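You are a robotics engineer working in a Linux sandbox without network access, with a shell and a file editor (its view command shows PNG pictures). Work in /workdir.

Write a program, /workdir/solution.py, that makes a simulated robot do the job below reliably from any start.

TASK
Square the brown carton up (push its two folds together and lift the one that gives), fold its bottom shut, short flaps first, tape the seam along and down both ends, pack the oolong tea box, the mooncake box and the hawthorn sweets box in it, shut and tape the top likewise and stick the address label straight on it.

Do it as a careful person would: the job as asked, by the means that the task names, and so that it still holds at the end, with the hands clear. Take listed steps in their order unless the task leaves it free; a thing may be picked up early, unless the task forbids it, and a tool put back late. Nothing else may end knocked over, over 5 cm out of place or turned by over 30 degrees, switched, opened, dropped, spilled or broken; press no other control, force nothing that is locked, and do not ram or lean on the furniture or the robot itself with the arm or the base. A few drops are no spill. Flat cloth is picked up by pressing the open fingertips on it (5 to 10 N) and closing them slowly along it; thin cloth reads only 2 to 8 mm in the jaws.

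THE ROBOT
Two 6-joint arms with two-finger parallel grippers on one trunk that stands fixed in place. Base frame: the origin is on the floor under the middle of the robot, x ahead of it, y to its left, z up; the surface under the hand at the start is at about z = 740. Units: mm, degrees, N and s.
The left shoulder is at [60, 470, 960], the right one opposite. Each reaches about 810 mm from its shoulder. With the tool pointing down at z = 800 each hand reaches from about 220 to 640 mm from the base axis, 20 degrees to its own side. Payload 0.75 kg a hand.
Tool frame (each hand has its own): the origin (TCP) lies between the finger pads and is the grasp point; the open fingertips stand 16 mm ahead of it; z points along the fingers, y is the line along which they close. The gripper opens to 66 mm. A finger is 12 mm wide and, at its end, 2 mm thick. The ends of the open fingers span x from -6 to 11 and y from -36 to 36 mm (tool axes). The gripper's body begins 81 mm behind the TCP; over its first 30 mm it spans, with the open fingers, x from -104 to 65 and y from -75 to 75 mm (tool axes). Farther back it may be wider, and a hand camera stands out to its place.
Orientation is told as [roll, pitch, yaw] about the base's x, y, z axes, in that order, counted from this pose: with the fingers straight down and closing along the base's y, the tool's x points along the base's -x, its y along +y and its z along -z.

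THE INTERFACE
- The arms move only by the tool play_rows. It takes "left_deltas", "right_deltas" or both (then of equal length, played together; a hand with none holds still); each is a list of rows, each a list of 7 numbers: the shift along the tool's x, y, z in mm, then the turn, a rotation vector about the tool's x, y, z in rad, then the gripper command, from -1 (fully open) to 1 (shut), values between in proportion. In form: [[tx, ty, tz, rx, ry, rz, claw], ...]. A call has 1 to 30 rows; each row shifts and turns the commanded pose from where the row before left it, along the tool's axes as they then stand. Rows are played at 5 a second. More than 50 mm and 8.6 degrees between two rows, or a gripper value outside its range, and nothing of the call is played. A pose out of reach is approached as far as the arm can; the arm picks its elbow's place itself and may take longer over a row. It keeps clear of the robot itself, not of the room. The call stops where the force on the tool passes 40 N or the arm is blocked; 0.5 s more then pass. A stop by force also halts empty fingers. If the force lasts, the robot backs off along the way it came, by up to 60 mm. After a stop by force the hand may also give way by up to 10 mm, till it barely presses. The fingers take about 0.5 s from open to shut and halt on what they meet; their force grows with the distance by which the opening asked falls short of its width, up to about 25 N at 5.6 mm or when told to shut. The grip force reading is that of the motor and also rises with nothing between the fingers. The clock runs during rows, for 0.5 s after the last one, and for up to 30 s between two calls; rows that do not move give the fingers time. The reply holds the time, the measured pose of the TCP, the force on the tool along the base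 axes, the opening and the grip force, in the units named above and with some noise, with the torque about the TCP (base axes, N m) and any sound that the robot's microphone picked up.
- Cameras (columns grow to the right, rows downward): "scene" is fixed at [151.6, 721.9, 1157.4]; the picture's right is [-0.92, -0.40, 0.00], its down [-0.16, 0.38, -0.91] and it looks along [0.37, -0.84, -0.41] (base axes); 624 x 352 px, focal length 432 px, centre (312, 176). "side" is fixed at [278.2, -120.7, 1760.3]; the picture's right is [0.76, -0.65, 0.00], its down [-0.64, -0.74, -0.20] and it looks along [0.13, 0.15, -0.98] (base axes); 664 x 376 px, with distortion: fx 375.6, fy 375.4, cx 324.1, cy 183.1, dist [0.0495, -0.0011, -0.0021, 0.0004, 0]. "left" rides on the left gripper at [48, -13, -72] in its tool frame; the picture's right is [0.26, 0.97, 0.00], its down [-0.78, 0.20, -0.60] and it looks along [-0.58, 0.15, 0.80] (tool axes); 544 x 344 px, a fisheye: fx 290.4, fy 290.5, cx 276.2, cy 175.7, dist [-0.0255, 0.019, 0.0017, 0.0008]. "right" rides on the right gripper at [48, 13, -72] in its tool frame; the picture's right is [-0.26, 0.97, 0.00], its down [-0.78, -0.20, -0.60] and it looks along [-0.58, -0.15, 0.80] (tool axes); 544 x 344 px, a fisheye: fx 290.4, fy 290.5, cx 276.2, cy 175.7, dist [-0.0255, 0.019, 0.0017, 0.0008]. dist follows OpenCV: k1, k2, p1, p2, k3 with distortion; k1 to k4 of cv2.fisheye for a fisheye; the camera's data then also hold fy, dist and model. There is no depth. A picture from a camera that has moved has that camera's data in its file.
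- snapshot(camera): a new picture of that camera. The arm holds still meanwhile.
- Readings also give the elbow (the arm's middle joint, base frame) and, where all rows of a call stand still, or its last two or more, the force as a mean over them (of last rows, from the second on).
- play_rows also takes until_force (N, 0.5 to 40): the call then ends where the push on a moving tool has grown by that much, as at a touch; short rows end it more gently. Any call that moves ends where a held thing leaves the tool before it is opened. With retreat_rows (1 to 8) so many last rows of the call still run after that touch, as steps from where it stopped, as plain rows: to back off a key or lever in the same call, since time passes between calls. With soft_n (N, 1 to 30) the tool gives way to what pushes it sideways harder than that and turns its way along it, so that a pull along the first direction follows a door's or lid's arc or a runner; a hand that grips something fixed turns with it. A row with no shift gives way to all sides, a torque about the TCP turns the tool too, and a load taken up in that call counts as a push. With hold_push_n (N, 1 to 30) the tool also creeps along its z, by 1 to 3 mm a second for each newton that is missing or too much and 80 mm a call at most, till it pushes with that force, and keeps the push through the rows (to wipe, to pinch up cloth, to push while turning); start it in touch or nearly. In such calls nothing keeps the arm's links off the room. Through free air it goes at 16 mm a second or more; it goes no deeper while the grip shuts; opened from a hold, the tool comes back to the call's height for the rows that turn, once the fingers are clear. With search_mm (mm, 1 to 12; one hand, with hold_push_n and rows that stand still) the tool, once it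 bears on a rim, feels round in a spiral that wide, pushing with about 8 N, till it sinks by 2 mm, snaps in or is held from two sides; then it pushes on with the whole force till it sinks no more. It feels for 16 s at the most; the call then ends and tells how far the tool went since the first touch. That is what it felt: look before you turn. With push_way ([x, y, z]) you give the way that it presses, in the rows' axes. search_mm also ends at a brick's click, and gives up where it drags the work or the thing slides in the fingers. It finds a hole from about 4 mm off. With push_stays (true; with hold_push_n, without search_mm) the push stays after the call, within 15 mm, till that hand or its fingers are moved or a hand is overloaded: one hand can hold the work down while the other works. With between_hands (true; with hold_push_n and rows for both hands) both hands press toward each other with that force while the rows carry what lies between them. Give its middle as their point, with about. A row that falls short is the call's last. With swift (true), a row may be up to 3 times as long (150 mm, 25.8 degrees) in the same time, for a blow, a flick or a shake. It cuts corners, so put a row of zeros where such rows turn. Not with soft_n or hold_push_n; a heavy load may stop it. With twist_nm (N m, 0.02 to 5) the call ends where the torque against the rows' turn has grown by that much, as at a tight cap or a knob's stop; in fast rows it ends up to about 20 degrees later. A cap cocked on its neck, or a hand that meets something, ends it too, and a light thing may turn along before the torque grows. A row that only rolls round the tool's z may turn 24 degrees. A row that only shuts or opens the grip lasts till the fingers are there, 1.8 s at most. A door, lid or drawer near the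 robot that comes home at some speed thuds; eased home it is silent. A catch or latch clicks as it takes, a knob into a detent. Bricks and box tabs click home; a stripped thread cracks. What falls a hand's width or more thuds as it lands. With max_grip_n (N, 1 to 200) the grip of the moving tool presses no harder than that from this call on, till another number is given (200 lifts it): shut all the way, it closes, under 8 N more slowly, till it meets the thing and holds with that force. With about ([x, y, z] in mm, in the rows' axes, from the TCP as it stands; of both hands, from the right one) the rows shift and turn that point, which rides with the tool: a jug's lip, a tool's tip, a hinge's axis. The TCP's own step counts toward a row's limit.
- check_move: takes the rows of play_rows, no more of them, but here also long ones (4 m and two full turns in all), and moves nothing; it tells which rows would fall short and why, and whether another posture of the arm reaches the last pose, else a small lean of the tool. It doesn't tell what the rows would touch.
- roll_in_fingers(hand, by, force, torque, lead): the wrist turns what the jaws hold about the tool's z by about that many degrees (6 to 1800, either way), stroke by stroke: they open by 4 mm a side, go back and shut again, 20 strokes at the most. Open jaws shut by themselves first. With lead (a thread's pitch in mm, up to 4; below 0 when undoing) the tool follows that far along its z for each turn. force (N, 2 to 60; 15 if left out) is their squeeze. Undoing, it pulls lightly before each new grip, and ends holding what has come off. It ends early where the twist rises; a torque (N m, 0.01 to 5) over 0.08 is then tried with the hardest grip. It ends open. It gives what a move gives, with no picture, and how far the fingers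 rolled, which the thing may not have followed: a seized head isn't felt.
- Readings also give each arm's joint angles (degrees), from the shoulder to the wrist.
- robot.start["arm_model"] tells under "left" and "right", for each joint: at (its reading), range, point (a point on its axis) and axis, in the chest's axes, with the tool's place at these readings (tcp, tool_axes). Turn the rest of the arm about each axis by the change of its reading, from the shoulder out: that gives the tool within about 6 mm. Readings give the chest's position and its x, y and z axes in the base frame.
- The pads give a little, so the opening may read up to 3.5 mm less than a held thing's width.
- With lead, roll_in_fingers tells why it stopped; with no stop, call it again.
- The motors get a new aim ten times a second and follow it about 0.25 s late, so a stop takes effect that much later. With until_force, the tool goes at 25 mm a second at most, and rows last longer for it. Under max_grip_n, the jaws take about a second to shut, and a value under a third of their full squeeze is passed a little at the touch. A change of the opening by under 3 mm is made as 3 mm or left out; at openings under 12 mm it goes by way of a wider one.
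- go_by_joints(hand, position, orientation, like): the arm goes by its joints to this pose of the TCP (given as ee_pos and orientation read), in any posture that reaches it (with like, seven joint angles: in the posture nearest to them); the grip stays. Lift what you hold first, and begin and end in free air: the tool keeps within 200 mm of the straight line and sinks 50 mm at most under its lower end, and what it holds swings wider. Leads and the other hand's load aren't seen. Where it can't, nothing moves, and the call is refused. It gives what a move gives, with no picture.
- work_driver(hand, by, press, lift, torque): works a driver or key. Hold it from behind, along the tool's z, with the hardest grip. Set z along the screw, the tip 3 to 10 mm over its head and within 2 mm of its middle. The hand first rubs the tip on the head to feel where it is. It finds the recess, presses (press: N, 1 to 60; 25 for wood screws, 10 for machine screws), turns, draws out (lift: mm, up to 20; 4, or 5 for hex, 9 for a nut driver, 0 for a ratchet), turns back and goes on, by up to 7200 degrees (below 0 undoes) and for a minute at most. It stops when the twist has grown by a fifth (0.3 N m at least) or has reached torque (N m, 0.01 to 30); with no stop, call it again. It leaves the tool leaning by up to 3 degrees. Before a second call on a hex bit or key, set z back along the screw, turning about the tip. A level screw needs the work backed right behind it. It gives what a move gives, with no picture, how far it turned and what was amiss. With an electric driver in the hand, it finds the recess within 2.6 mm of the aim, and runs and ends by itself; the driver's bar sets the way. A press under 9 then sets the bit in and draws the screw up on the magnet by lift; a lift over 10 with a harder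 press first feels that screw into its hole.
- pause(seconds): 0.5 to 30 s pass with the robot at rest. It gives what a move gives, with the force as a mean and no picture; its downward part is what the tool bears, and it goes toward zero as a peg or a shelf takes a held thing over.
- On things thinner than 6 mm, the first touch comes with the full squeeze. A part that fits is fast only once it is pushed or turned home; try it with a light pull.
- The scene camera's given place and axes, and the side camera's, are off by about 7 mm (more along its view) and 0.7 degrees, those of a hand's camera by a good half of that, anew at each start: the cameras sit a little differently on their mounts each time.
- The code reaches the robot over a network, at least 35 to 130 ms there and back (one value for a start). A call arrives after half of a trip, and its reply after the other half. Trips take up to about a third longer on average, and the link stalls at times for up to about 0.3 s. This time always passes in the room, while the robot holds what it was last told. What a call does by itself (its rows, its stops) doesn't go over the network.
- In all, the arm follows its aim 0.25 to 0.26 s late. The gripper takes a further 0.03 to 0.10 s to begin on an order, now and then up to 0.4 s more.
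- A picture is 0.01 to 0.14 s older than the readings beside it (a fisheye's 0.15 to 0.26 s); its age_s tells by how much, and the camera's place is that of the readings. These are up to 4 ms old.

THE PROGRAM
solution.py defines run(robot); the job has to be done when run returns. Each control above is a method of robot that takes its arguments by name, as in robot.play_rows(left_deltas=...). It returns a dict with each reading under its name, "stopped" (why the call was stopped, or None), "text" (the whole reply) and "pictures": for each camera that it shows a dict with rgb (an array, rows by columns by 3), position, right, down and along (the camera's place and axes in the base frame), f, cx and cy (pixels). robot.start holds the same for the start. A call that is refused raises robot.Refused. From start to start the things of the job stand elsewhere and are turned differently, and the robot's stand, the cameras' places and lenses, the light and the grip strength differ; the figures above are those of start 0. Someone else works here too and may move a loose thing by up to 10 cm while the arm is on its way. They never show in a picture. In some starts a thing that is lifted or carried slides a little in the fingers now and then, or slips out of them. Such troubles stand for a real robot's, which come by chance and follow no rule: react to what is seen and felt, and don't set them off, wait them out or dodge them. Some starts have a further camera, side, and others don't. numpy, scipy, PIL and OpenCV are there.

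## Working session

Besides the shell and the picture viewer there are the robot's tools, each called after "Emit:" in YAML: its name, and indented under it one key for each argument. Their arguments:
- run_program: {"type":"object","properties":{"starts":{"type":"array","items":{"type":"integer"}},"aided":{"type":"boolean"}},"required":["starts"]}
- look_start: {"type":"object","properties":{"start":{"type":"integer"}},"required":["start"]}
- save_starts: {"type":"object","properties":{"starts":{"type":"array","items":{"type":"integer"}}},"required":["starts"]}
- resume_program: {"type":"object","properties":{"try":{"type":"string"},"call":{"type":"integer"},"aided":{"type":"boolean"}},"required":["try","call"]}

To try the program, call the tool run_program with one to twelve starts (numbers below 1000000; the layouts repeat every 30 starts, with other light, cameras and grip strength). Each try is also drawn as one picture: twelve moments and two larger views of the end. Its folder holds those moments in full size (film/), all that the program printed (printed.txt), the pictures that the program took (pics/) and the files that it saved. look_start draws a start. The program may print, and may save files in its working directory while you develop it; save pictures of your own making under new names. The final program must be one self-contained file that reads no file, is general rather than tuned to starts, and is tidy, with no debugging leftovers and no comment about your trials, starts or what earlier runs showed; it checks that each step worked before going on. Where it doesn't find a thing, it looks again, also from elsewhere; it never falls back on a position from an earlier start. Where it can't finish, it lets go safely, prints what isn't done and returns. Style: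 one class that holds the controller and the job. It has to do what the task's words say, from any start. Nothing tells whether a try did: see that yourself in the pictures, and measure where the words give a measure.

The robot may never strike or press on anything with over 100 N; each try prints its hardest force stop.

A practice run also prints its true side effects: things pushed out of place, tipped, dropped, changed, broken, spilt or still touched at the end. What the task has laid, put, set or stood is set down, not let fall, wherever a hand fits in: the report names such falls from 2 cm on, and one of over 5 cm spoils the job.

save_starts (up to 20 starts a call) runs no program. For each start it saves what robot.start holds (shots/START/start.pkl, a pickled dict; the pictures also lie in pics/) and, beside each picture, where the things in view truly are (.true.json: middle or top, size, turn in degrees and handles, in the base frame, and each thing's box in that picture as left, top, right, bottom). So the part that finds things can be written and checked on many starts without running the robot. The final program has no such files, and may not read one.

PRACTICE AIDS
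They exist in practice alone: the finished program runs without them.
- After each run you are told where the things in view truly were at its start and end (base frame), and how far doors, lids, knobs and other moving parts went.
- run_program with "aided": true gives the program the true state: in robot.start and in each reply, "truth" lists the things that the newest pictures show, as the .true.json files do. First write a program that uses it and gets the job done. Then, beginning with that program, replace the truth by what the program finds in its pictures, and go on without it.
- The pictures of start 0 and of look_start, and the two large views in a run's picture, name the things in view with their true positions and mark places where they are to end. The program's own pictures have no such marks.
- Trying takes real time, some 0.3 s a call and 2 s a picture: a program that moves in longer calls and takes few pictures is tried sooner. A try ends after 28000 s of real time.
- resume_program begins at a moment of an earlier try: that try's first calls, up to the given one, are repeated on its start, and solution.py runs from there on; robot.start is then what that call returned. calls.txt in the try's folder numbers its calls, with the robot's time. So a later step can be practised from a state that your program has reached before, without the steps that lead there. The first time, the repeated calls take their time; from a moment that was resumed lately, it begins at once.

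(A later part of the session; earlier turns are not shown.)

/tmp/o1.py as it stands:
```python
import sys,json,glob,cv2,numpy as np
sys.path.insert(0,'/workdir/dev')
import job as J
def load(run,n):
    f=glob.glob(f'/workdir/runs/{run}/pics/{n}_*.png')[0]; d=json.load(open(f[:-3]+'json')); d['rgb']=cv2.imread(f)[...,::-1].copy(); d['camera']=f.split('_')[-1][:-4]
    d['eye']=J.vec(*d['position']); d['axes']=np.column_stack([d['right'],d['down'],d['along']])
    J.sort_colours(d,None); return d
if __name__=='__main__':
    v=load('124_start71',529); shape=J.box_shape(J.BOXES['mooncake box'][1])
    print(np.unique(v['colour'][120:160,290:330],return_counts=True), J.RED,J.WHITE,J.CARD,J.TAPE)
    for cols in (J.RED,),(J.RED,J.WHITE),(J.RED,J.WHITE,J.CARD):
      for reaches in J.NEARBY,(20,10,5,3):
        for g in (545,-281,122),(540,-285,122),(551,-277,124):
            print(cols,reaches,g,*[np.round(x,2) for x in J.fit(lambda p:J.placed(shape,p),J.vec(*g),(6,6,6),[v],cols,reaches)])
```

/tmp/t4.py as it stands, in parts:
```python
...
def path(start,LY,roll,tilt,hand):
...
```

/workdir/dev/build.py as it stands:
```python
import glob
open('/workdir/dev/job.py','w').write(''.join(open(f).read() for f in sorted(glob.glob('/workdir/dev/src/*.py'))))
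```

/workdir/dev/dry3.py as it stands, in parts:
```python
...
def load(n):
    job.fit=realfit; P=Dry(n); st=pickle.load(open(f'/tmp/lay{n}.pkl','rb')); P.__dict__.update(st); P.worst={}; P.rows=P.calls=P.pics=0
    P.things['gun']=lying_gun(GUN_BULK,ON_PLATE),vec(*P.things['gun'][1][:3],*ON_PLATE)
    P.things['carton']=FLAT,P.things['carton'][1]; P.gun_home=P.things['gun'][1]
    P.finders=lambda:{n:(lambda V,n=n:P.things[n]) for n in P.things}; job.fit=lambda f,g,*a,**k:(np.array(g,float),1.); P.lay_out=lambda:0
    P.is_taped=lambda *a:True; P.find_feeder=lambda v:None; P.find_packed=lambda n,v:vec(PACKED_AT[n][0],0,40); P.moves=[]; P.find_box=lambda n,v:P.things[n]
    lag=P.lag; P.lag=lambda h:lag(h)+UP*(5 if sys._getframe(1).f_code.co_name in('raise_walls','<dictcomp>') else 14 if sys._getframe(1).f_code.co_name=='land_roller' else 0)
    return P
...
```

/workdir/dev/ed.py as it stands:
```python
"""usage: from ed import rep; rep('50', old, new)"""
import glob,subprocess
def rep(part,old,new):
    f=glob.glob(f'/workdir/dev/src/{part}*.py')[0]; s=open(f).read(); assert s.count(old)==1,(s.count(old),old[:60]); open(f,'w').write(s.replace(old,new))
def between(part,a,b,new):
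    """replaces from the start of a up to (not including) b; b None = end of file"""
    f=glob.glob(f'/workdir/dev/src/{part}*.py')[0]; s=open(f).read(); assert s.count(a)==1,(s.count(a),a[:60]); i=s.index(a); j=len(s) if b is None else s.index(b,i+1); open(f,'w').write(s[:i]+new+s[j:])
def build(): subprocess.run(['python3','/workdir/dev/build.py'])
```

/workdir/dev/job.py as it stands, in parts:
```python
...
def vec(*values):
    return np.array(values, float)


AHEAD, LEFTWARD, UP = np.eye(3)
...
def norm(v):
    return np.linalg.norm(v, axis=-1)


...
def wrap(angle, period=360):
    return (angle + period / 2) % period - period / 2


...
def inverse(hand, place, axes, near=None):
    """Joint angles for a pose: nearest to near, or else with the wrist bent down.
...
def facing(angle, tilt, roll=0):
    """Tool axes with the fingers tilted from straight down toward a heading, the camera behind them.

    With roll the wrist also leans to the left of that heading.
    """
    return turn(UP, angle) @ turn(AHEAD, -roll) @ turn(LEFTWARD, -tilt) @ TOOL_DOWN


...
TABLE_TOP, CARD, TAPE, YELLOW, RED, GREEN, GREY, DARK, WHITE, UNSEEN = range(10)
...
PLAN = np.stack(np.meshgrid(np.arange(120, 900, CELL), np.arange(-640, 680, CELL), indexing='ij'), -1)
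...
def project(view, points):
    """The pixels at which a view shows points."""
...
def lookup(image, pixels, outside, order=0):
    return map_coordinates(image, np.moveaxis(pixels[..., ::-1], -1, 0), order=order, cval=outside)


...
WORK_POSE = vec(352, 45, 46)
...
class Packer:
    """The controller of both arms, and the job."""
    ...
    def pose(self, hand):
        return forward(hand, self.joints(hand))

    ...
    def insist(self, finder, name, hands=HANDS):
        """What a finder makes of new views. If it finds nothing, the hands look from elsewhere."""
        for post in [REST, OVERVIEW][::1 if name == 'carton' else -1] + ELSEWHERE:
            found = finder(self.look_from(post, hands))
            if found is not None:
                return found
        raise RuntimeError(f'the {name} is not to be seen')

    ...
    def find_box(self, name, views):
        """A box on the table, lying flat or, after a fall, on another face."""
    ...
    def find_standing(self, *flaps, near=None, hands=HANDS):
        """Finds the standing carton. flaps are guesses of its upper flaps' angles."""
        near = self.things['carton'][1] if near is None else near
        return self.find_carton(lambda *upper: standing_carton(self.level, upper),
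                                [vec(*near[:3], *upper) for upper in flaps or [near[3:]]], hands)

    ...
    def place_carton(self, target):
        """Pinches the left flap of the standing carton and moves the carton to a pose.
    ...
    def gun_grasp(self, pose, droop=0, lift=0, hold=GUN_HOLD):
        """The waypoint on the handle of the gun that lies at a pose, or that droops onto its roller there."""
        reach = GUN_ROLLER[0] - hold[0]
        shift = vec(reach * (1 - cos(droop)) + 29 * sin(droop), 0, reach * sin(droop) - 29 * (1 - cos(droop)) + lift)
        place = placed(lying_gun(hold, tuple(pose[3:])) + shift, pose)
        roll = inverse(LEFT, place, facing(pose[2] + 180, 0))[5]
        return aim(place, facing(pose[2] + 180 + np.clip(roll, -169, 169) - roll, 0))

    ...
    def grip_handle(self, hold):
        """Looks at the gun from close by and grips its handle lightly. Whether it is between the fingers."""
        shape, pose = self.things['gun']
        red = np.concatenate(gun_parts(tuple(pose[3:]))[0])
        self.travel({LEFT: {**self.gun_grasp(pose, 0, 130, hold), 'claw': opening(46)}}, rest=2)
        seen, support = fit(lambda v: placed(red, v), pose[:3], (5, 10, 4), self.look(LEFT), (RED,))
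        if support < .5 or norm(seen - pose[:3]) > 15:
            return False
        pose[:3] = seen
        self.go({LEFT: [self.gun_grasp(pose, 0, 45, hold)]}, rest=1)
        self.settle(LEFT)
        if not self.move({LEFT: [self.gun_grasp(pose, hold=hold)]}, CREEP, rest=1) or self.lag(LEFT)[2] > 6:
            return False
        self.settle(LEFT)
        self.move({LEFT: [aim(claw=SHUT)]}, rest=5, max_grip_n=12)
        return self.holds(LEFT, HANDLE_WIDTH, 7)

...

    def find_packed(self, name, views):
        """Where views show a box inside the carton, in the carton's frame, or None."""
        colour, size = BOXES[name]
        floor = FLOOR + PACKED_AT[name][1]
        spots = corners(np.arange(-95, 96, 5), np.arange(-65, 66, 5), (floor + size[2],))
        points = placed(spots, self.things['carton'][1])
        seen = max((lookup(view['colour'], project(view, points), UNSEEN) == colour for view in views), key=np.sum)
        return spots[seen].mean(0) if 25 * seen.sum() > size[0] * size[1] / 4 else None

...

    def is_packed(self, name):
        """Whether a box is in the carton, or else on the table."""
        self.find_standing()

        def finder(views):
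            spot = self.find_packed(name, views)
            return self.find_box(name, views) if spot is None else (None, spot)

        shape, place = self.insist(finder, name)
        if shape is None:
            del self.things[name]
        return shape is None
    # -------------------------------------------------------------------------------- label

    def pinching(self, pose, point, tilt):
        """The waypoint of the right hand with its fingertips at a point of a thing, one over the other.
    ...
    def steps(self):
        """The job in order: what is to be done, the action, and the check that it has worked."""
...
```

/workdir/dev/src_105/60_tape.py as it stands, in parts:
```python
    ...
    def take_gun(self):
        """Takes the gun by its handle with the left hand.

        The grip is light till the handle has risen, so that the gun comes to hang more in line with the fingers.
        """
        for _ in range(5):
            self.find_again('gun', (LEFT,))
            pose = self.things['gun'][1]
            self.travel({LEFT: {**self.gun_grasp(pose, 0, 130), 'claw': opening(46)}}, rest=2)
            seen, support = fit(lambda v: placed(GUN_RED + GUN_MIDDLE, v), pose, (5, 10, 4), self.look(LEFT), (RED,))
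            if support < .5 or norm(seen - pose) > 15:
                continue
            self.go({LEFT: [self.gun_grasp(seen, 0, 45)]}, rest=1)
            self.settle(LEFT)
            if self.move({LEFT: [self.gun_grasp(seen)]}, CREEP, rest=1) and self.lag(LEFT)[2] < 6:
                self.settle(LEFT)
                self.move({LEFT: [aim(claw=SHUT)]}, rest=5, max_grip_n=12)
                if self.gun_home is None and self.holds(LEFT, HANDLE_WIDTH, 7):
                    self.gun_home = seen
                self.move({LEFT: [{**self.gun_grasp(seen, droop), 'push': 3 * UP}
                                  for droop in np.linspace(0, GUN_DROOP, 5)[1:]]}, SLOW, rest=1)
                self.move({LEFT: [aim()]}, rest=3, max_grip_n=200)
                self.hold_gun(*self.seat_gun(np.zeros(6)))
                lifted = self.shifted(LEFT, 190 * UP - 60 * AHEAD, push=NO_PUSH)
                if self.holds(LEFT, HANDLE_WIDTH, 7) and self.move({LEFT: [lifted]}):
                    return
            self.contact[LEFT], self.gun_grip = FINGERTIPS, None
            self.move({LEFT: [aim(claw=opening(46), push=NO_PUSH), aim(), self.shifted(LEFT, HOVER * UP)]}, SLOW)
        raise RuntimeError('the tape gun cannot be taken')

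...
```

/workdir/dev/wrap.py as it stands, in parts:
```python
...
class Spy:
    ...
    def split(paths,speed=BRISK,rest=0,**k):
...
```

View /workdir/v/a.png

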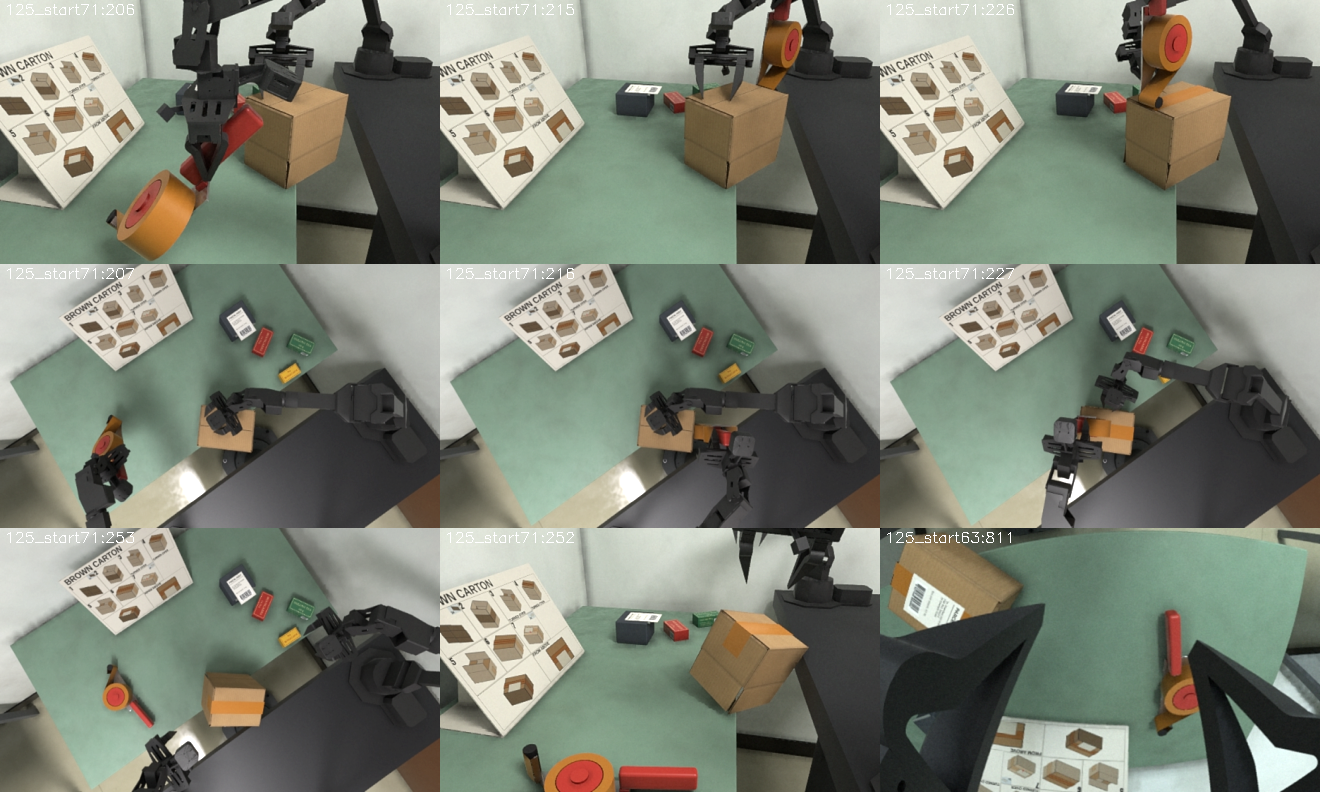

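```bash
cd /workdir; cat > /tmp/edge.py <<'EOF'
import sys; sys.path.insert(0,'/workdir/dev')
from dry3 import *
out=[]
for n in range(30):
    P=load(n); T=P.table_top; e=[]
    for y in (-60,45,150):
        m=T&(np.abs(PLAN[...,1]-y)<12); e.append(int(PLAN[m][:,0].min()))
    out.append((n,e))
print(sorted(out,key=lambda t:-t[1][1]))
EOF
python3 /tmp/edge.py; grep -n "table_top\|WORK_POSE\|PACKING_POSE" dev/job.py | cut -c1-170; sed -n '/    def find_furniture/,/^$/p;/    def survey/,/^    def /p' dev/job.py | head -70
```

```text
[(3, [272, 272, 272]), (27, [292, 272, 272]), (11, [324, 260, 320]), (24, [276, 248, 276]), (1, [260, 244, 276]), (5, [232, 236, 224]), (0, [268, 232, 272]), (10, [208, 232, 232]), (13, [220, 232, 236]), (17, [232, 232, 240]), (23, [224, 232, 220]), (25, [232, 232, 256]), (2, [228, 228, 228]), (6, [212, 228, 220]), (8, [200, 228, 232]), (15, [272, 228, 264]), (28, [220, 228, 232]), (19, [224, 224, 224]), (22, [224, 224, 228]), (26, [220, 224, 224]), (29, [220, 224, 224]), (14, [188, 220, 220]), (20, [224, 220, 220]), (7, [192, 216, 192]), (16, [188, 216, 216]), (21, [208, 216, 216]), (18, [220, 204, 232]), (9, [204, 188, 232]), (4, [184, 184, 180]), (12, [176, 172, 176])]
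569:WORK_POSE = vec(352, 45, 46)
571:PACKING_POSE = {LEFT: vec(370, 50, 60), RIGHT: vec(365, -35, 55)}
597:        self.table_top = self.furniture = self.gun_home = None
878:        self.table_top = cv2.medianBlur(np.uint8((share(views, 0, (TABLE_TOP,)) > .2) | known), 5) > 0
879:        behind = room(self.table_top | (PLAN[..., 0] < 500))
1054:        space = room((relief > 0) | ~self.table_top | zone)
1169:            zone |= footprint(placed(FINGER_LANE, path[-1]), 12) | (norm(PLAN - WORK_POSE[:2]) < 200)
1476:        self.place_carton(WORK_POSE)
1785:            self.place_carton(WORK_POSE)
1831:                in_place = footprint(placed(carton, PACKING_POSE[grip[0]])) * carton[..., 2].max()
1835:                self.place_carton(max(PACKING_POSE.values(), key=lambda place: norm(place[:2] - pose[:2])))
1837:            self.shift_box(name, norm(PLAN - PACKING_POSE[RIGHT][:2]) < 250)
1856:        self.place_carton(PACKING_POSE[hand])
    def survey(self):
        """Calibrates, finds the things, and maps what else stands on the table."""
        views = self.calibrate()
        for name, finder in self.finders().items():
            self.things[name] = finder(views[12:]) or self.insist(finder, name)
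        marks = [(FLAT, CARTON_COLOURS, self.things['carton'][1]), (LABEL, (WHITE,), self.things['feeder'][1]),
                 *((self.things[name][0], BOXES[name][:1], self.things[name][1]) for name in BOXES)]
        self.adjust(views, marks, (12, 6, 3, 3))
        for name, finder in self.finders().items():
            self.things[name] = finder(views[12:]) or self.things[name]
        self.gun_home = self.locate_gun().copy()
        known = np.any([footprint(placed(*thing), 10) for thing in self.things.values()], 0)
        self.table_top = cv2.medianBlur(np.uint8((share(views, 0, (TABLE_TOP,)) > .2) | known), 5) > 0
        behind = room(self.table_top | (PLAN[..., 0] < 500))
        self.furniture = np.where(behind > 0, np.minimum(20 + 1.4 * behind, 270), 0)
        self.furniture[PLAN[..., 0] < SHELF_FRONT] = SHELF_HEIGHT

    def finders(self):
```

```bash
cd /workdir; cat > /tmp/e3.py <<'EOF'
import sys; sys.path.insert(0,'dev')
from ed import *
import glob
for f in glob.glob('dev/src/*.py'):
    s=open(f).read()
    t=s.replace('self.place_carton(WORK_POSE)','self.place_carton(self.work_pose())').replace('norm(PLAN - WORK_POSE[:2])','norm(PLAN - self.work_pose()[:2])')
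    if t!=s: open(f,'w').write(t); print(f)
rep('40', "    def finders(self):", '''    def work_pose(self):
        """Where the carton is folded and taped: further out if the table begins far away, so that it cannot topple."""
        edge = np.median(np.where(self.table_top, PLAN[..., 0], np.inf)[:, np.abs(PLAN[0, :, 1]) < 400].min(0))
        return WORK_POSE + AHEAD * np.clip(edge + 70 - WORK_POSE[0], 0, 40)

    def finders(self):''')
rep('60', '''        roll = inverse(LEFT, place, facing(pose[2] + 180, 0))[5]
''', '''        roll, rolled = inverse(LEFT, place, facing(pose[2] + 180, 0))[5], self.goal[LEFT]['q'][5]
        if abs(roll) > 172 and abs(rolled) > 160:  # the wrist stays at the end of its range at which it is
            roll = rolled + wrap(roll - rolled)
''')
build()
EOF
python3 /tmp/e3.py; grep -n "^PLAN" dev/job.py; sed -n '/^def wrap/,/^$/p' dev/job.py; cat > /tmp/edge.py <<'EOF'
import sys; sys.path.insert(0,'/workdir/dev')
from dry3 import *
print(PLAN.shape, PLAN[0,:3], PLAN[:3,0])
print([(n,int(P.work_pose()[0]),np.median(np.where(P.table_top, PLAN[..., 0], np.inf)[:, np.abs(PLAN[0, :, 1]) < 400].min(0)).item()) for n in range(30) for P in [load(n)]])
EOF
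python3 /tmp/edge.py; timeout 100 python3 dev/dry3.py 14 11 2>&1 | cut -c1-200; sed -n 1468,1482p dev/job.py
```

```text
dev/src/50_carton.py
dev/src/40_table.py
dev/src/60_tape.py
202:PLAN = np.stack(np.meshgrid(np.arange(120, 900, CELL), np.arange(-640, 680, CELL), indexing='ij'), -1)
def wrap(angle, period=360):
    return (angle + period / 2) % period - period / 2

(195, 330, 2) [[ 120. -640.]
 [ 120. -636.]
 [ 120. -632.]] [[ 120. -640.]
 [ 124. -640.]
 [ 128. -640.]]
[(0, 352, 272.0), (1, 352, 276.0), (2, 352, 228.0), (3, 352, 272.0), (4, 352, 184.0), (5, 352, 232.0), (6, 352, 220.0), (7, 352, 196.0), (8, 352, 228.0), (9, 352, 208.0), (10, 352, 232.0), (11, 392, 324.0), (12, 352, 176.0), (13, 352, 232.0), (14, 352, 220.0), (15, 352, 272.0), (16, 352, 216.0), (17, 352, 236.0), (18, 352, 232.0), (19, 352, 224.0), (20, 352, 220.0), (21, 352, 216.0), (22, 352, 224.0), (23, 352, 224.0), (24, 352, 276.0), (25, 352, 236.0), (26, 352, 220.0), (27, 352, 272.0), (28, 352, 228.0), (29, 352, 224.0)]
11 square the c t=50 calls 13 pics 4 arms 113 joint 21 q6 35 room 23
11 stand it on  t=70 calls 22 pics 8 arms 164 joint 22 q6 34 room 16
11 shut and tap t=241 calls 87 pics 33 arms 9 <tape_seam:1655.tape_runs:1611 (238, 1)> joint 1 <fold_long_flaps:1409.travel:750 ('r', array([-34.,  52.,  24., -35.,  75.,  52.]))> q6 24 room -48 <rele
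11 put the tape t=246 calls 89 pics 41 arms 357 joint 33 q6 71 room 99
11 turn the car t=294 calls 104 pics 45 arms 148 joint 24 q6 17 room 23
11 spread the t t=327 calls 117 pics 53 arms 42 joint 29 q6 33 room 99
11 pack the ool t=381 calls 141 pics 70 arms 146 joint 23 q6 11 room 38
11 pack the moo t=438 calls 170 pics 88 arms 198 joint 20 q6 32 room 6 <take_box:1021.straddle:1004 ('r', 17, array([ 620., -289.,  821.]))>
11 pack the haw t=470 calls 186 pics 101 arms 189 joint 25 q6 33 room 44
11 shut and tap t=646 calls 251 pics 126 arms 9 <tape_seam:1655.tape_runs:1611 (238, 1)> joint 5 q6 11 room -48 <release:1046.bear:713 ('l', 0, array([492., 408., 750.]))>
11 stick the la t=704 calls 279 pics 142 arms 38 joint 33 q6 13 room 61
11 put the tape t=708 calls 281 pics 150 arms 357 joint 33 q6 71 room 99
        if pose[3] > 135:
            self.level = ON_BOTTOM
            self.things['carton'] = standing_carton(ON_BOTTOM, STRAIGHT), vec(*pose[:3], *STRAIGHT)
        return pose[3] > 135

    def spread_flaps(self):
        """Bends both long flaps outward, so that a hand fits into the carton."""
        def finger(hand, angle, radius=52, gap=0, force=0):
            gap += np.interp(angle, (-20, 0), (4, 9))
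            place, normal = self.at_flap(SIDE[hand] * LEFTWARD, angle, radius, -gap)
            axes = facing(self.things['carton'][1][2] + 90 + 90 * SIDE[hand], 32, np.interp(angle, (-100, -40), (-18, 0)))
            return tip_aim(place, axes, SHUT, force * normal)

        self.place_carton(self.work_pose())
        bends = np.linspace(-12, -106 - 12 * min(self.attempt, 2), 9)
```

```bash
cd /workdir; cat > /tmp/wp.py <<'EOF'
import sys; sys.path.insert(0,'/workdir/dev')
from dry3 import *
dx,dy=map(float,sys.argv[1:3]); P=load(11); P.work_pose=lambda:WORK_POSE+vec(dx,dy,0); out=[]
for name,f,c in P.steps()[1:14]:
    try: f(); c()
    except RuntimeError as e: print('FAIL',dx,dy,name,e); break
    w=P.worst
    if name[:4] in('shut','spre','stic'): out.append('%s arms %d joint %d %s q6 %d'%(name[:4],w['arms'][0],w['joint'][0],str(w['joint'][1:])[:70] if w['joint'][0]<9 else '',w['q6'][0]))
    P.worst={}
print(dx,dy,*out,sep='\n   ')
EOF
for a in "0 0" "36 -18" "36 -32" "28 -14"; do python3 /tmp/wp.py $a > "/tmp/wp_${a// /_}.txt" 2>&1 & done; wait; cat /tmp/wp_*.txt
```

```text
0.0
   0.0
   shut arms 8 joint 5 ('seal:1817.take_gun:1550', ('l', array([   8.,   36.,   72.,    0.,   q6 19
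   spre arms 42 joint 29  q6 28
   shut arms 8 joint 5 ('seal:1817.take_gun:1550', ('l', array([   8.,   36.,   72.,    0.,   q6 15
   stic arms 38 joint 32  q6 14
28.0
   -14.0
   shut arms 8 joint 5 ('seal:1817.take_gun:1550', ('l', array([   8.,   36.,   72.,    0.,   q6 21
   spre arms 42 joint 29  q6 31
   shut arms 8 joint 5 ('seal:1817.take_gun:1550', ('l', array([   8.,   36.,   72.,   -0.,   q6 12
   stic arms 38 joint 32  q6 13
36.0
   -18.0
   shut arms 8 joint 2 ('fold_short_flaps:1385.travel:750', ('l', array([ 29.,  45.,  26.,  2 q6 22
   spre arms 42 joint 29  q6 32
   shut arms 8 joint 5 ('tape_far_end:1685.tape_runs:1611', ('l', array([  5.,  65.,  56.,  8 q6 11
   stic arms 38 joint 32  q6 12
FAIL 36.0 -32.0 shut and tape the bottom the left hand does not reach [ 495.  112. 1069.]
36.0
   -32.0
```

```bash
cd /workdir; cat > /tmp/e4.py <<'EOF'
import sys; sys.path.insert(0,'dev')
from ed import *
rep('40', "return WORK_POSE + AHEAD * np.clip(edge + 70 - WORK_POSE[0], 0, 40)", "return WORK_POSE + vec(30, -14, 0) * np.interp(edge, (280, 315), (0, 1))")
rep('40', "further out if the table begins far away, so that it cannot topple.", "further out if the table begins far away, lest it topple.")
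build()
EOF
python3 /tmp/e4.py; cat > /tmp/un.py <<'EOF'
import ast,re,collections
s=open('/workdir/dev/job.py').read(); t=ast.parse(s); c=collections.Counter(re.findall(r'[A-Za-z_]\w*',s))
names=set()
for n in ast.walk(t):
    if isinstance(n,(ast.FunctionDef,ast.ClassDef)): names.add(n.name)
    if isinstance(n,ast.Name) and isinstance(n.ctx,ast.Store): names.add(n.id)
    if isinstance(n,ast.Attribute) and isinstance(n.ctx,ast.Store): names.add(n.attr)
    if isinstance(n,ast.alias): names.add((n.asname or n.name).split('.')[-1])
print('once:',[n for n in names if c[n]==1])
for f in ast.walk(t):
    if isinstance(f,ast.FunctionDef):
        st={n.id for n in ast.walk(f) if isinstance(n,ast.Name) and isinstance(n.ctx,ast.Store)}|{a.arg for a in f.args.args}; ld={n.id for n in ast.walk(f) if isinstance(n,ast.Name) and isinstance(n.ctx,ast.Load)}
        if st-ld-{'_','self'}: print(f.name,st-ld-{'_','self'})
print('long',[(i+1,len(l)) for i,l in enumerate(s.splitlines()) if len(l)>132])
EOF
python3 /tmp/un.py; grep -nE "print\(|open\(|truth|trial|debug|TODO|\bstart [0-9]|imwrite|\.save" dev/job.py | cut -c1-150; head -22 dev/job.py; grep -c "^class " dev/job.py; (timeout 100 python3 dev/dry3.py 14 11 1 2>&1 | grep -E "FAIL|Error|joint [0-2] " | cut -c1-200); cp dev/job.py solution.py; python3 -c "import solution"
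```

```text
once: ['run', '__init__']
grip_handle {'shape'}
is_packed {'place'}
long []
291:def footprint(shape, margin=0):
877:        known = np.any([footprint(placed(*thing), 10) for thing in self.things.values()], 0)
895:        allowed = (PLAN[..., 1] > 0) & ~footprint(placed(*self.things['carton']), 30)
931:        allowed = ~footprint(placed(*self.things['gun']), 10)
949:                heights = np.maximum(heights, footprint(placed(shape, pose), 4) * shape[..., 2].max())
1124:            inside = [name for name in BOXES if (footprint(placed(*self.things[name])) & zone).any()]
1173:            zone = np.any([footprint(placed(FLAT, pose), 12) for pose in path[1:]], 0)
1174:            zone |= footprint(placed(FINGER_LANE, path[-1]), 12) | (norm(PLAN - self.work_pose()[:2]) < 200)
1838:                in_place = footprint(placed(carton, PACKING_POSE[grip[0]])) * carton[..., 2].max()
2017:                print(f'While withdrawing: {trouble}')
2039:                print(f'Trying to {task}: {trouble}')
2045:                print(f'Checking on the attempt to {task}: {trouble}')
2054:        print('Not done: ' + ', '.join(step[0] for step in steps) if steps else 'The job is done.')
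"""Makes up a brown carton, packs three boxes in it, tapes it shut and labels it.

Lengths are in mm, angles in degrees, forces in N. Places are in the base frame. The pose of a
thing on the table is (x, y, heading). The pose of a hand is the TCP and a matrix whose columns
are the tool's axes.
"""
import itertools
import re
from functools import partial

import cv2
import numpy as np
from scipy.ndimage import distance_transform_edt, gaussian_filter1d, map_coordinates
from scipy.optimize import least_squares
from scipy.spatial.transform import Rotation


# ---------------------------------------------------------------------------------- geometry

def vec(*values):
    return np.array(values, float)

1
```

```bash
cd /workdir; cat > /tmp/e5.py <<'EOF'
import sys; sys.path.insert(0,'dev')
from ed import *
rep('60', """        shape, pose = self.things['gun']
        red =""", """        pose = self.things['gun'][1]
        red =""")
between('70', "    def is_packed(self, name):", None, '''    def is_packed(self, name):
        """Whether a box is in the carton, or else on the table."""
        self.find_standing()

        def finder(views):
            if self.shows_packed(name, views):
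                return True
            return False if self.find_box(name, views) else None

        packed = self.insist(finder, name)
        if packed:
            del self.things[name]
        return packed

''')
rep('70', '''    def find_packed(self, name, views):
        """Where views show a box inside the carton, in the carton's frame, or None."""''', '''    def shows_packed(self, name, views):
        """Whether one of these views shows a box inside the carton."""''')
rep('70', """        seen = max((lookup(view['colour'], project(view, points), UNSEEN) == colour for view in views), key=np.sum)
        return spots[seen].mean(0) if 25 * seen.sum() > size[0] * size[1] / 4 else None""", """        seen = max((lookup(view['colour'], project(view, points), UNSEEN) == colour).sum() for view in views)
        return 25 * seen > size[0] * size[1] / 4""")
build()
EOF
python3 /tmp/e5.py; python3 /tmp/un.py; sed -i 's/P.find_packed=lambda n,v:vec(PACKED_AT\[n\]\[0\],0,40)/P.shows_packed=lambda n,v:True/' dev/dry3.py; (timeout 100 python3 dev/dry3.py 14 11 1 2>&1 | grep -E "FAIL|Error|joint [0-2] " | cut -c1-200); cp dev/job.py solution.py; python3 - <<'EOF'
import sys; sys.path.insert(0,'/tmp'); sys.path.insert(0,'/workdir/dev')
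import o1, job as J, types
v=o1.load('124_start71',527); P=types.SimpleNamespace(things={'carton':(None,J.vec(360,-30,56))})
print([bool(J.Packer.shows_packed(P,n,[v])) for n in J.PACKED_AT], list(J.PACKED_AT))
EOF
diff /tmp/sol_125.py solution.py
```

```text
once: ['__init__', 'run']
long []
[True, False, False] ['oolong tea box', 'mooncake box', 'hawthorn sweets box']
882a883,887
>     def work_pose(self):
>         """Where the carton is folded and taped: further out if the table begins far away, lest it topple."""
>         edge = np.median(np.where(self.table_top, PLAN[..., 0], np.inf)[:, np.abs(PLAN[0, :, 1]) < 400].min(0))
>         return WORK_POSE + vec(30, -14, 0) * np.interp(edge, (280, 315), (0, 1))
> 
1169c1174
<             zone |= footprint(placed(FINGER_LANE, path[-1]), 12) | (norm(PLAN - WORK_POSE[:2]) < 200)
---
>             zone |= footprint(placed(FINGER_LANE, path[-1]), 12) | (norm(PLAN - self.work_pose()[:2]) < 200)
1476c1481
<         self.place_carton(WORK_POSE)
---
>         self.place_carton(self.work_pose())
1495c1500,1502
<         roll = inverse(LEFT, place, facing(pose[2] + 180, 0))[5]
---
>         roll, rolled = inverse(LEFT, place, facing(pose[2] + 180, 0))[5], self.goal[LEFT]['q'][5]
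>         if abs(roll) > 172 and abs(rolled) > 160:  # the wrist stays at the end of its range at which it is
>             roll = rolled + wrap(roll - rolled)
1507c1514
<         shape, pose = self.things['gun']
---
>         pose = self.things['gun'][1]
1785c1792
<             self.place_carton(WORK_POSE)
---
>             self.place_carton(self.work_pose())
1840,1841c1847,1848
<     def find_packed(self, name, views):
<         """Where views show a box inside the carton, in the carton's frame, or None."""
---
>     def shows_packed(self, name, views):
>         """Whether one of these views shows a box inside the carton."""
1846,1847c1853,1854
<         seen = max((lookup(view['colour'], project(view, points), UNSEEN) == colour for view in views), key=np.sum)
<         return spots[seen].mean(0) if 25 * seen.sum() > size[0] * size[1] / 4 else None
---
>         seen = max((lookup(view['colour'], project(view, points), UNSEEN) == colour).sum() for view in views)
>         return 25 * seen > size[0] * size[1] / 4
1887,1888c1894,1896
<             spot = self.find_packed(name, views)
<             return self.find_box(name, views) if spot is None else (None, spot)
---
>             if self.shows_packed(name, views):
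>                 return True
>             return False if self.find_box(name, views) else None
1890,1891c1898,1899
<         shape, place = self.insist(finder, name)
<         if shape is None:
---
>         packed = self.insist(finder, name)
>         if packed:
1893c1901,1902
<         return shape is None
---
>         return packed
> 
```

Emit:
run_program:
  starts: [101,131,75,76,87,91,65,73,77,81,88,161]

```text
start 101: the program ran to its end; ended at 341 s after 270 calls; force stops 0; side effects: none; picture: runs/126_start101/film.png
truly, at the start (base frame, mm): brown carton middle [507.0, 212.0, 742.0], turned -103.0 degrees; oolong tea box middle [558.0, -117.0, 760.0], turned -166.0 degrees; brown carton inside top [464.0, 221.0, 813.0], turned -103.0 degrees; mooncake box middle [545.0, -281.0, 758.0], turned 122.0 degrees; hawthorn sweets box middle [368.0, -303.0, 756.0], turned 88.0 degrees; address label middle [650.0, -230.0, 815.0], turned -90.0 degrees; brown carton front bottom flap middle [423.0, 230.0, 742.0], turned to 0.0 degrees (shut 90.0, open 0.0); brown carton left bottom flap middle [433.0, 259.0, 748.0], turned to 0.0 degrees (shut 90.0, open 0.0); brown carton back bottom flap middle [392.0, 94.0, 751.0], turned to 0.0 degrees (shut 90.0, open 0.0); brown carton right bottom flap middle [390.0, 64.0, 744.0], turned to -0.0 degrees (shut 90.0, open 0.0); brown carton left wall middle [514.0, 241.0, 748.0], turned to 2.0 degrees (shut 90.0, open 0.0); brown carton back wall middle [477.0, 75.0, 751.0], turned to 178.0 degrees (shut 90.0, open 0.0); brown carton left top flap middle [594.0, 223.0, 748.0], turned to 0.0 degrees (shut 90.0, open 0.0); brown carton front top flap middle [591.0, 193.0, 742.0], turned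 to 0.0 degrees (shut 90.0, open 0.0); brown carton back top flap middle [561.0, 56.0, 751.0], turned to 0.0 degrees (shut 90.0, open 0.0); red tape gun middle [544.0, 434.0, 769.0], turned 10.0 degrees
truly, at the end (base frame, mm): brown carton middle [330.0, 79.0, 861.0], turned -132.0 degrees; oolong tea box middle [459.0, -409.0, 760.0], turned -118.0 degrees; brown carton inside top [383.0, 31.0, 906.0], turned -132.0 degrees; mooncake box middle [545.0, -281.0, 758.0], turned 122.0 degrees; hawthorn sweets box middle [368.0, -303.0, 756.0], turned 88.0 degrees; address label middle [650.0, -230.0, 815.0], turned -90.0 degrees; brown carton front bottom flap middle [329.0, 80.0, 948.0], turned to -1.4 degrees (shut 90.0, open 0.0); brown carton right bottom flap middle [313.0, -45.0, 944.0], turned to 0.0 degrees (shut 90.0, open 0.0); brown carton left bottom flap middle [451.0, 105.0, 944.0], turned to 0.5 degrees (shut 90.0, open 0.0); brown carton back bottom flap middle [435.0, -20.0, 948.0], turned to -1.4 degrees (shut 90.0, open 0.0); brown carton right wall middle [313.0, -45.0, 861.0], turned to 89.1 degrees (shut 90.0, open 0.0); brown carton left wall middle [451.0, 105.0, 861.0], turned to 89.1 degrees (shut 90.0, open 0.0); brown carton back wall middle [434.0, -19.0, 861.0], turned to 90.9 degrees (shut 90.0, open 0.0); brown carton front top flap middle [330.0, 79.0, 775.0], turned to 0.2 degrees (shut 90.0, open 0.0); brown carton right top flap middle [313.0, -45.0, 779.0], turned to 0.1 degrees (shut 90.0, open 0.0); brown carton left top flap middle [451.0, 105.0, 779.0], turned to 0.4 degrees (shut 90.0, open 0.0)
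truly, parts that move: brown carton front bottom flap turns from 90 (shut) to 0 (open) degrees: 0 at the start, -3.3 to 0 on the way, -1.4 at the end; brown carton left bottom flap turns from 90 (shut) to 0 (open) degrees: 0 at the start, 0 to 0.5 on the way, 0.5 at the end; brown carton back bottom flap turns from 90 (shut) to 0 (open) degrees: 0 at the start, -7.3 to 0.5 on the way, -1.4 at the end; brown carton right bottom flap turns from 90 (shut) to 0 (open) degrees: -0 at the start, -0.1 to -0 on the way, 0 at the end; brown carton left wall turns from 90 (shut) to 0 (open) degrees: 2 at the start, 2 to 135 on the way, 89.1 at the end; brown carton back wall turns from 90 (shut) to 0 (open) degrees: 178 at the start, 45 to 178 on the way, 90.9 at the end; brown carton left top flap turns from 90 (shut) to 0 (open) degrees: 0 at the start, 0 to 0.4 on the way, 0.4 at the end; brown carton front top flap turns from 90 (shut) to 0 (open) degrees: 0 at the start, 0 to 1.3 on the way, 0.2 at the end
Trying to shut and tape the bottom: the left hand does not reach [ 504.  117. 1052.]
Trying to shut and tape the bottom: the left hand does not reach [ 501.  119. 1060.]
Trying to shut and tape the bottom: the left hand does not reach [ 504.  117. 1052.]
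Trying to shut and tape the bottom: the left hand does not reach [ 504.  117. 1052.]
Trying to shut and tape the bottom: the left hand does not reach [ 504.  117. 1052.]
Trying to shut and tape the bottom: the left hand does not reach [ 504.  117. 1052.]
Not done: shut and tape the bottom, put the tape gun back, turn the carton over, spread the top flaps, pack the oolong tea box, pack the mooncake box, pack the hawthorn sweets box, shut and tape the top, stick the label on, put the tape gun back

start 131: the program ran to its end; ended at 1174 s after 777 calls; force stops 2, the hardest at 47 N; side effects: none; picture: runs/126_start131/film.png
truly, at the start (base frame, mm): brown carton middle [507.0, 212.0, 742.0], turned -103.0 degrees; oolong tea box middle [558.0, -117.0, 760.0], turned -166.0 degrees; brown carton inside top [463.0, 222.0, 813.0], turned -103.0 degrees; mooncake box middle [545.0, -281.0, 758.0], turned 122.0 degrees; hawthorn sweets box middle [368.0, -303.0, 756.0], turned 88.0 degrees; address label middle [650.0, -230.0, 815.0], turned -90.0 degrees; brown carton back bottom flap middle [392.0, 94.0, 751.0], turned to 0.0 degrees (shut 90.0, open 0.0); brown carton right bottom flap middle [390.0, 64.0, 744.0], turned to -0.0 degrees (shut 90.0, open 0.0); brown carton right wall middle [470.0, 46.0, 744.0], turned to 2.0 degrees (shut 90.0, open 0.0); brown carton back wall middle [477.0, 75.0, 751.0], turned to 178.0 degrees (shut 90.0, open 0.0); brown carton front bottom flap middle [423.0, 231.0, 742.0], turned to 0.0 degrees (shut 90.0, open 0.0); brown carton left bottom flap middle [433.0, 259.0, 748.0], turned to 0.0 degrees (shut 90.0, open 0.0); brown carton back top flap middle [561.0, 56.0, 751.0], turned to 0.0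 degrees (shut 90.0, open 0.0); brown carton left wall middle [514.0, 241.0, 748.0], turned to 2.0 degrees (shut 90.0, open 0.0)
truly, at the end (base frame, mm): brown carton middle [316.0, 88.0, 792.0], turned 46.0 degrees; address label middle [377.0, 28.0, 845.0], turned -44.0 degrees; brown carton front top flap middle [342.0, 63.0, 843.0], turned to 90.3 degrees (shut 90.0, open 0.0); brown carton right top flap middle [415.0, 86.0, 839.0], turned to 90.0 degrees (shut 90.0, open 0.0); brown carton left top flap middle [322.0, -8.0, 839.0], turned to 90.0 degrees (shut 90.0, open 0.0); brown carton right wall middle [440.0, 112.0, 792.0], turned to 89.0 degrees (shut 90.0, open 0.0); brown carton back top flap middle [395.0, 15.0, 843.0], turned to 90.4 degrees (shut 90.0, open 0.0); brown carton left wall middle [298.0, -34.0, 792.0], turned to 89.0 degrees (shut 90.0, open 0.0); brown carton back wall middle [421.0, -10.0, 792.0], turned to 91.0 degrees (shut 90.0, open 0.0); red tape gun middle [543.0, 439.0, 769.0], turned 11.0 degrees
truly, parts that move: brown carton back bottom flap turns from 90 (shut) to 0 (open) degrees: 0 at the start, -8 to 90.4 on the way, 90 at the end; brown carton right bottom flap turns from 90 (shut) to 0 (open) degrees: -0 at the start, -0 to 143 on the way, 89.7 at the end; brown carton right wall turns from 90 (shut) to 0 (open) degrees: 2 at the start, 2 to 135 on the way, 89 at the end; brown carton back wall turns from 90 (shut) to 0 (open) degrees: 178 at the start, 45 to 178 on the way, 91 at the end; brown carton front bottom flap turns from 90 (shut) to 0 (open) degrees: 0 at the start, -5 to 90.4 on the way, 90 at the end; brown carton left bottom flap turns from 90 (shut) to 0 (open) degrees: 0 at the start, 0 to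 142.6 on the way, 89.7 at the end; brown carton back top flap turns from 90 (shut) to 0 (open) degrees: 0 at the start, -120.2 to 90.4 on the way, 90.4 at the end; brown carton left wall turns from 90 (shut) to 0 (open) degrees: 2 at the start, 2 to 135 on the way, 89 at the end
Trying to pack the mooncake box: the arm was stopped (stopped in row 2 (right hand): the force on the tool passed its limit at 40 N (the readings are from after the stop); the commanded pose is now the measured one)
Trying to pack the mooncake box: the mooncake box is not in the hand
Trying to pack the mooncake box: the mooncake box is not in the hand
The job is done.

start 75: the program ran to its end; ended at 963 s after 590 calls; force stops 0; side effects: none; picture: runs/126_start75/film.png
truly, at the start (base frame, mm): oolong tea box middle [338.0, -228.0, 760.0], turned -90.0 degrees; brown carton inside top [524.0, 95.0, 813.0], turned 162.0 degrees; mooncake box middle [447.0, -181.0, 758.0], turned -34.0 degrees; hawthorn sweets box middle [413.0, -371.0, 756.0], turned -69.0 degrees; address label middle [585.0, -129.0, 815.0], turned -121.0 degrees; brown carton back top flap middle [350.0, 15.0, 751.0], turned to 0.0 degrees (shut 90.0, open 0.0); brown carton back wall middle [377.0, 97.0, 751.0], turned to 178.0 degrees (shut 90.0, open 0.0); brown carton right wall middle [349.0, 106.0, 744.0], turned to 2.0 degrees (shut 90.0, open 0.0); brown carton right bottom flap middle [375.0, 185.0, 744.0], turned to -0.0 degrees (shut 90.0, open 0.0); brown carton back bottom flap middle [405.0, 179.0, 751.0], turned to 0.0 degrees (shut 90.0, open 0.0); brown carton front top flap middle [483.0, -29.0, 742.0], turned to 0.0 degrees (shut 90.0, open 0.0); brown carton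 left top flap middle [513.0, -35.0, 748.0], turned to 0.0 degrees (shut 90.0, open 0.0); label feeder middle [607.0, -142.0, 777.0], turned -121.0 degrees; brown carton left wall middle [539.0, 43.0, 748.0], turned to 2.0 degrees (shut 90.0, open 0.0); brown carton front bottom flap middle [537.0, 135.0, 742.0], turned to 0.0 degrees (shut 90.0, open 0.0); brown carton left bottom flap middle [565.0, 121.0, 748.0], turned to 0.0 degrees (shut 90.0, open 0.0)
truly, at the end (base frame, mm): brown carton middle [281.0, 100.0, 792.0], turned 45.0 degrees; address label middle [346.0, 45.0, 846.0], turned -47.0 degrees; brown carton right top flap middle [382.0, 98.0, 839.0], turned to 90.0 degrees (shut 90.0, open 0.0); brown carton front top flap middle [307.0, 75.0, 843.0], turned to 90.3 degrees (shut 90.0, open 0.0); brown carton right wall middle [406.0, 124.0, 792.0], turned to 87.3 degrees (shut 90.0, open 0.0); brown carton back top flap middle [362.0, 29.0, 843.0], turned to 90.3 degrees (shut 90.0, open 0.0); brown carton left top flap middle [287.0, 6.0, 839.0], turned to 90.0 degrees (shut 90.0, open 0.0); brown carton left wall middle [263.0, -20.0, 792.0], turned to 87.3 degrees (shut 90.0, open 0.0); brown carton back wall middle [388.0, 4.0, 792.0], turned to 92.7 degrees (shut 90.0, open 0.0); red tape gun middle [568.0, 358.0, 769.0], turned 21.0 degrees; label feeder middle [607.0, -142.0, 777.0], turned -121.0 degrees
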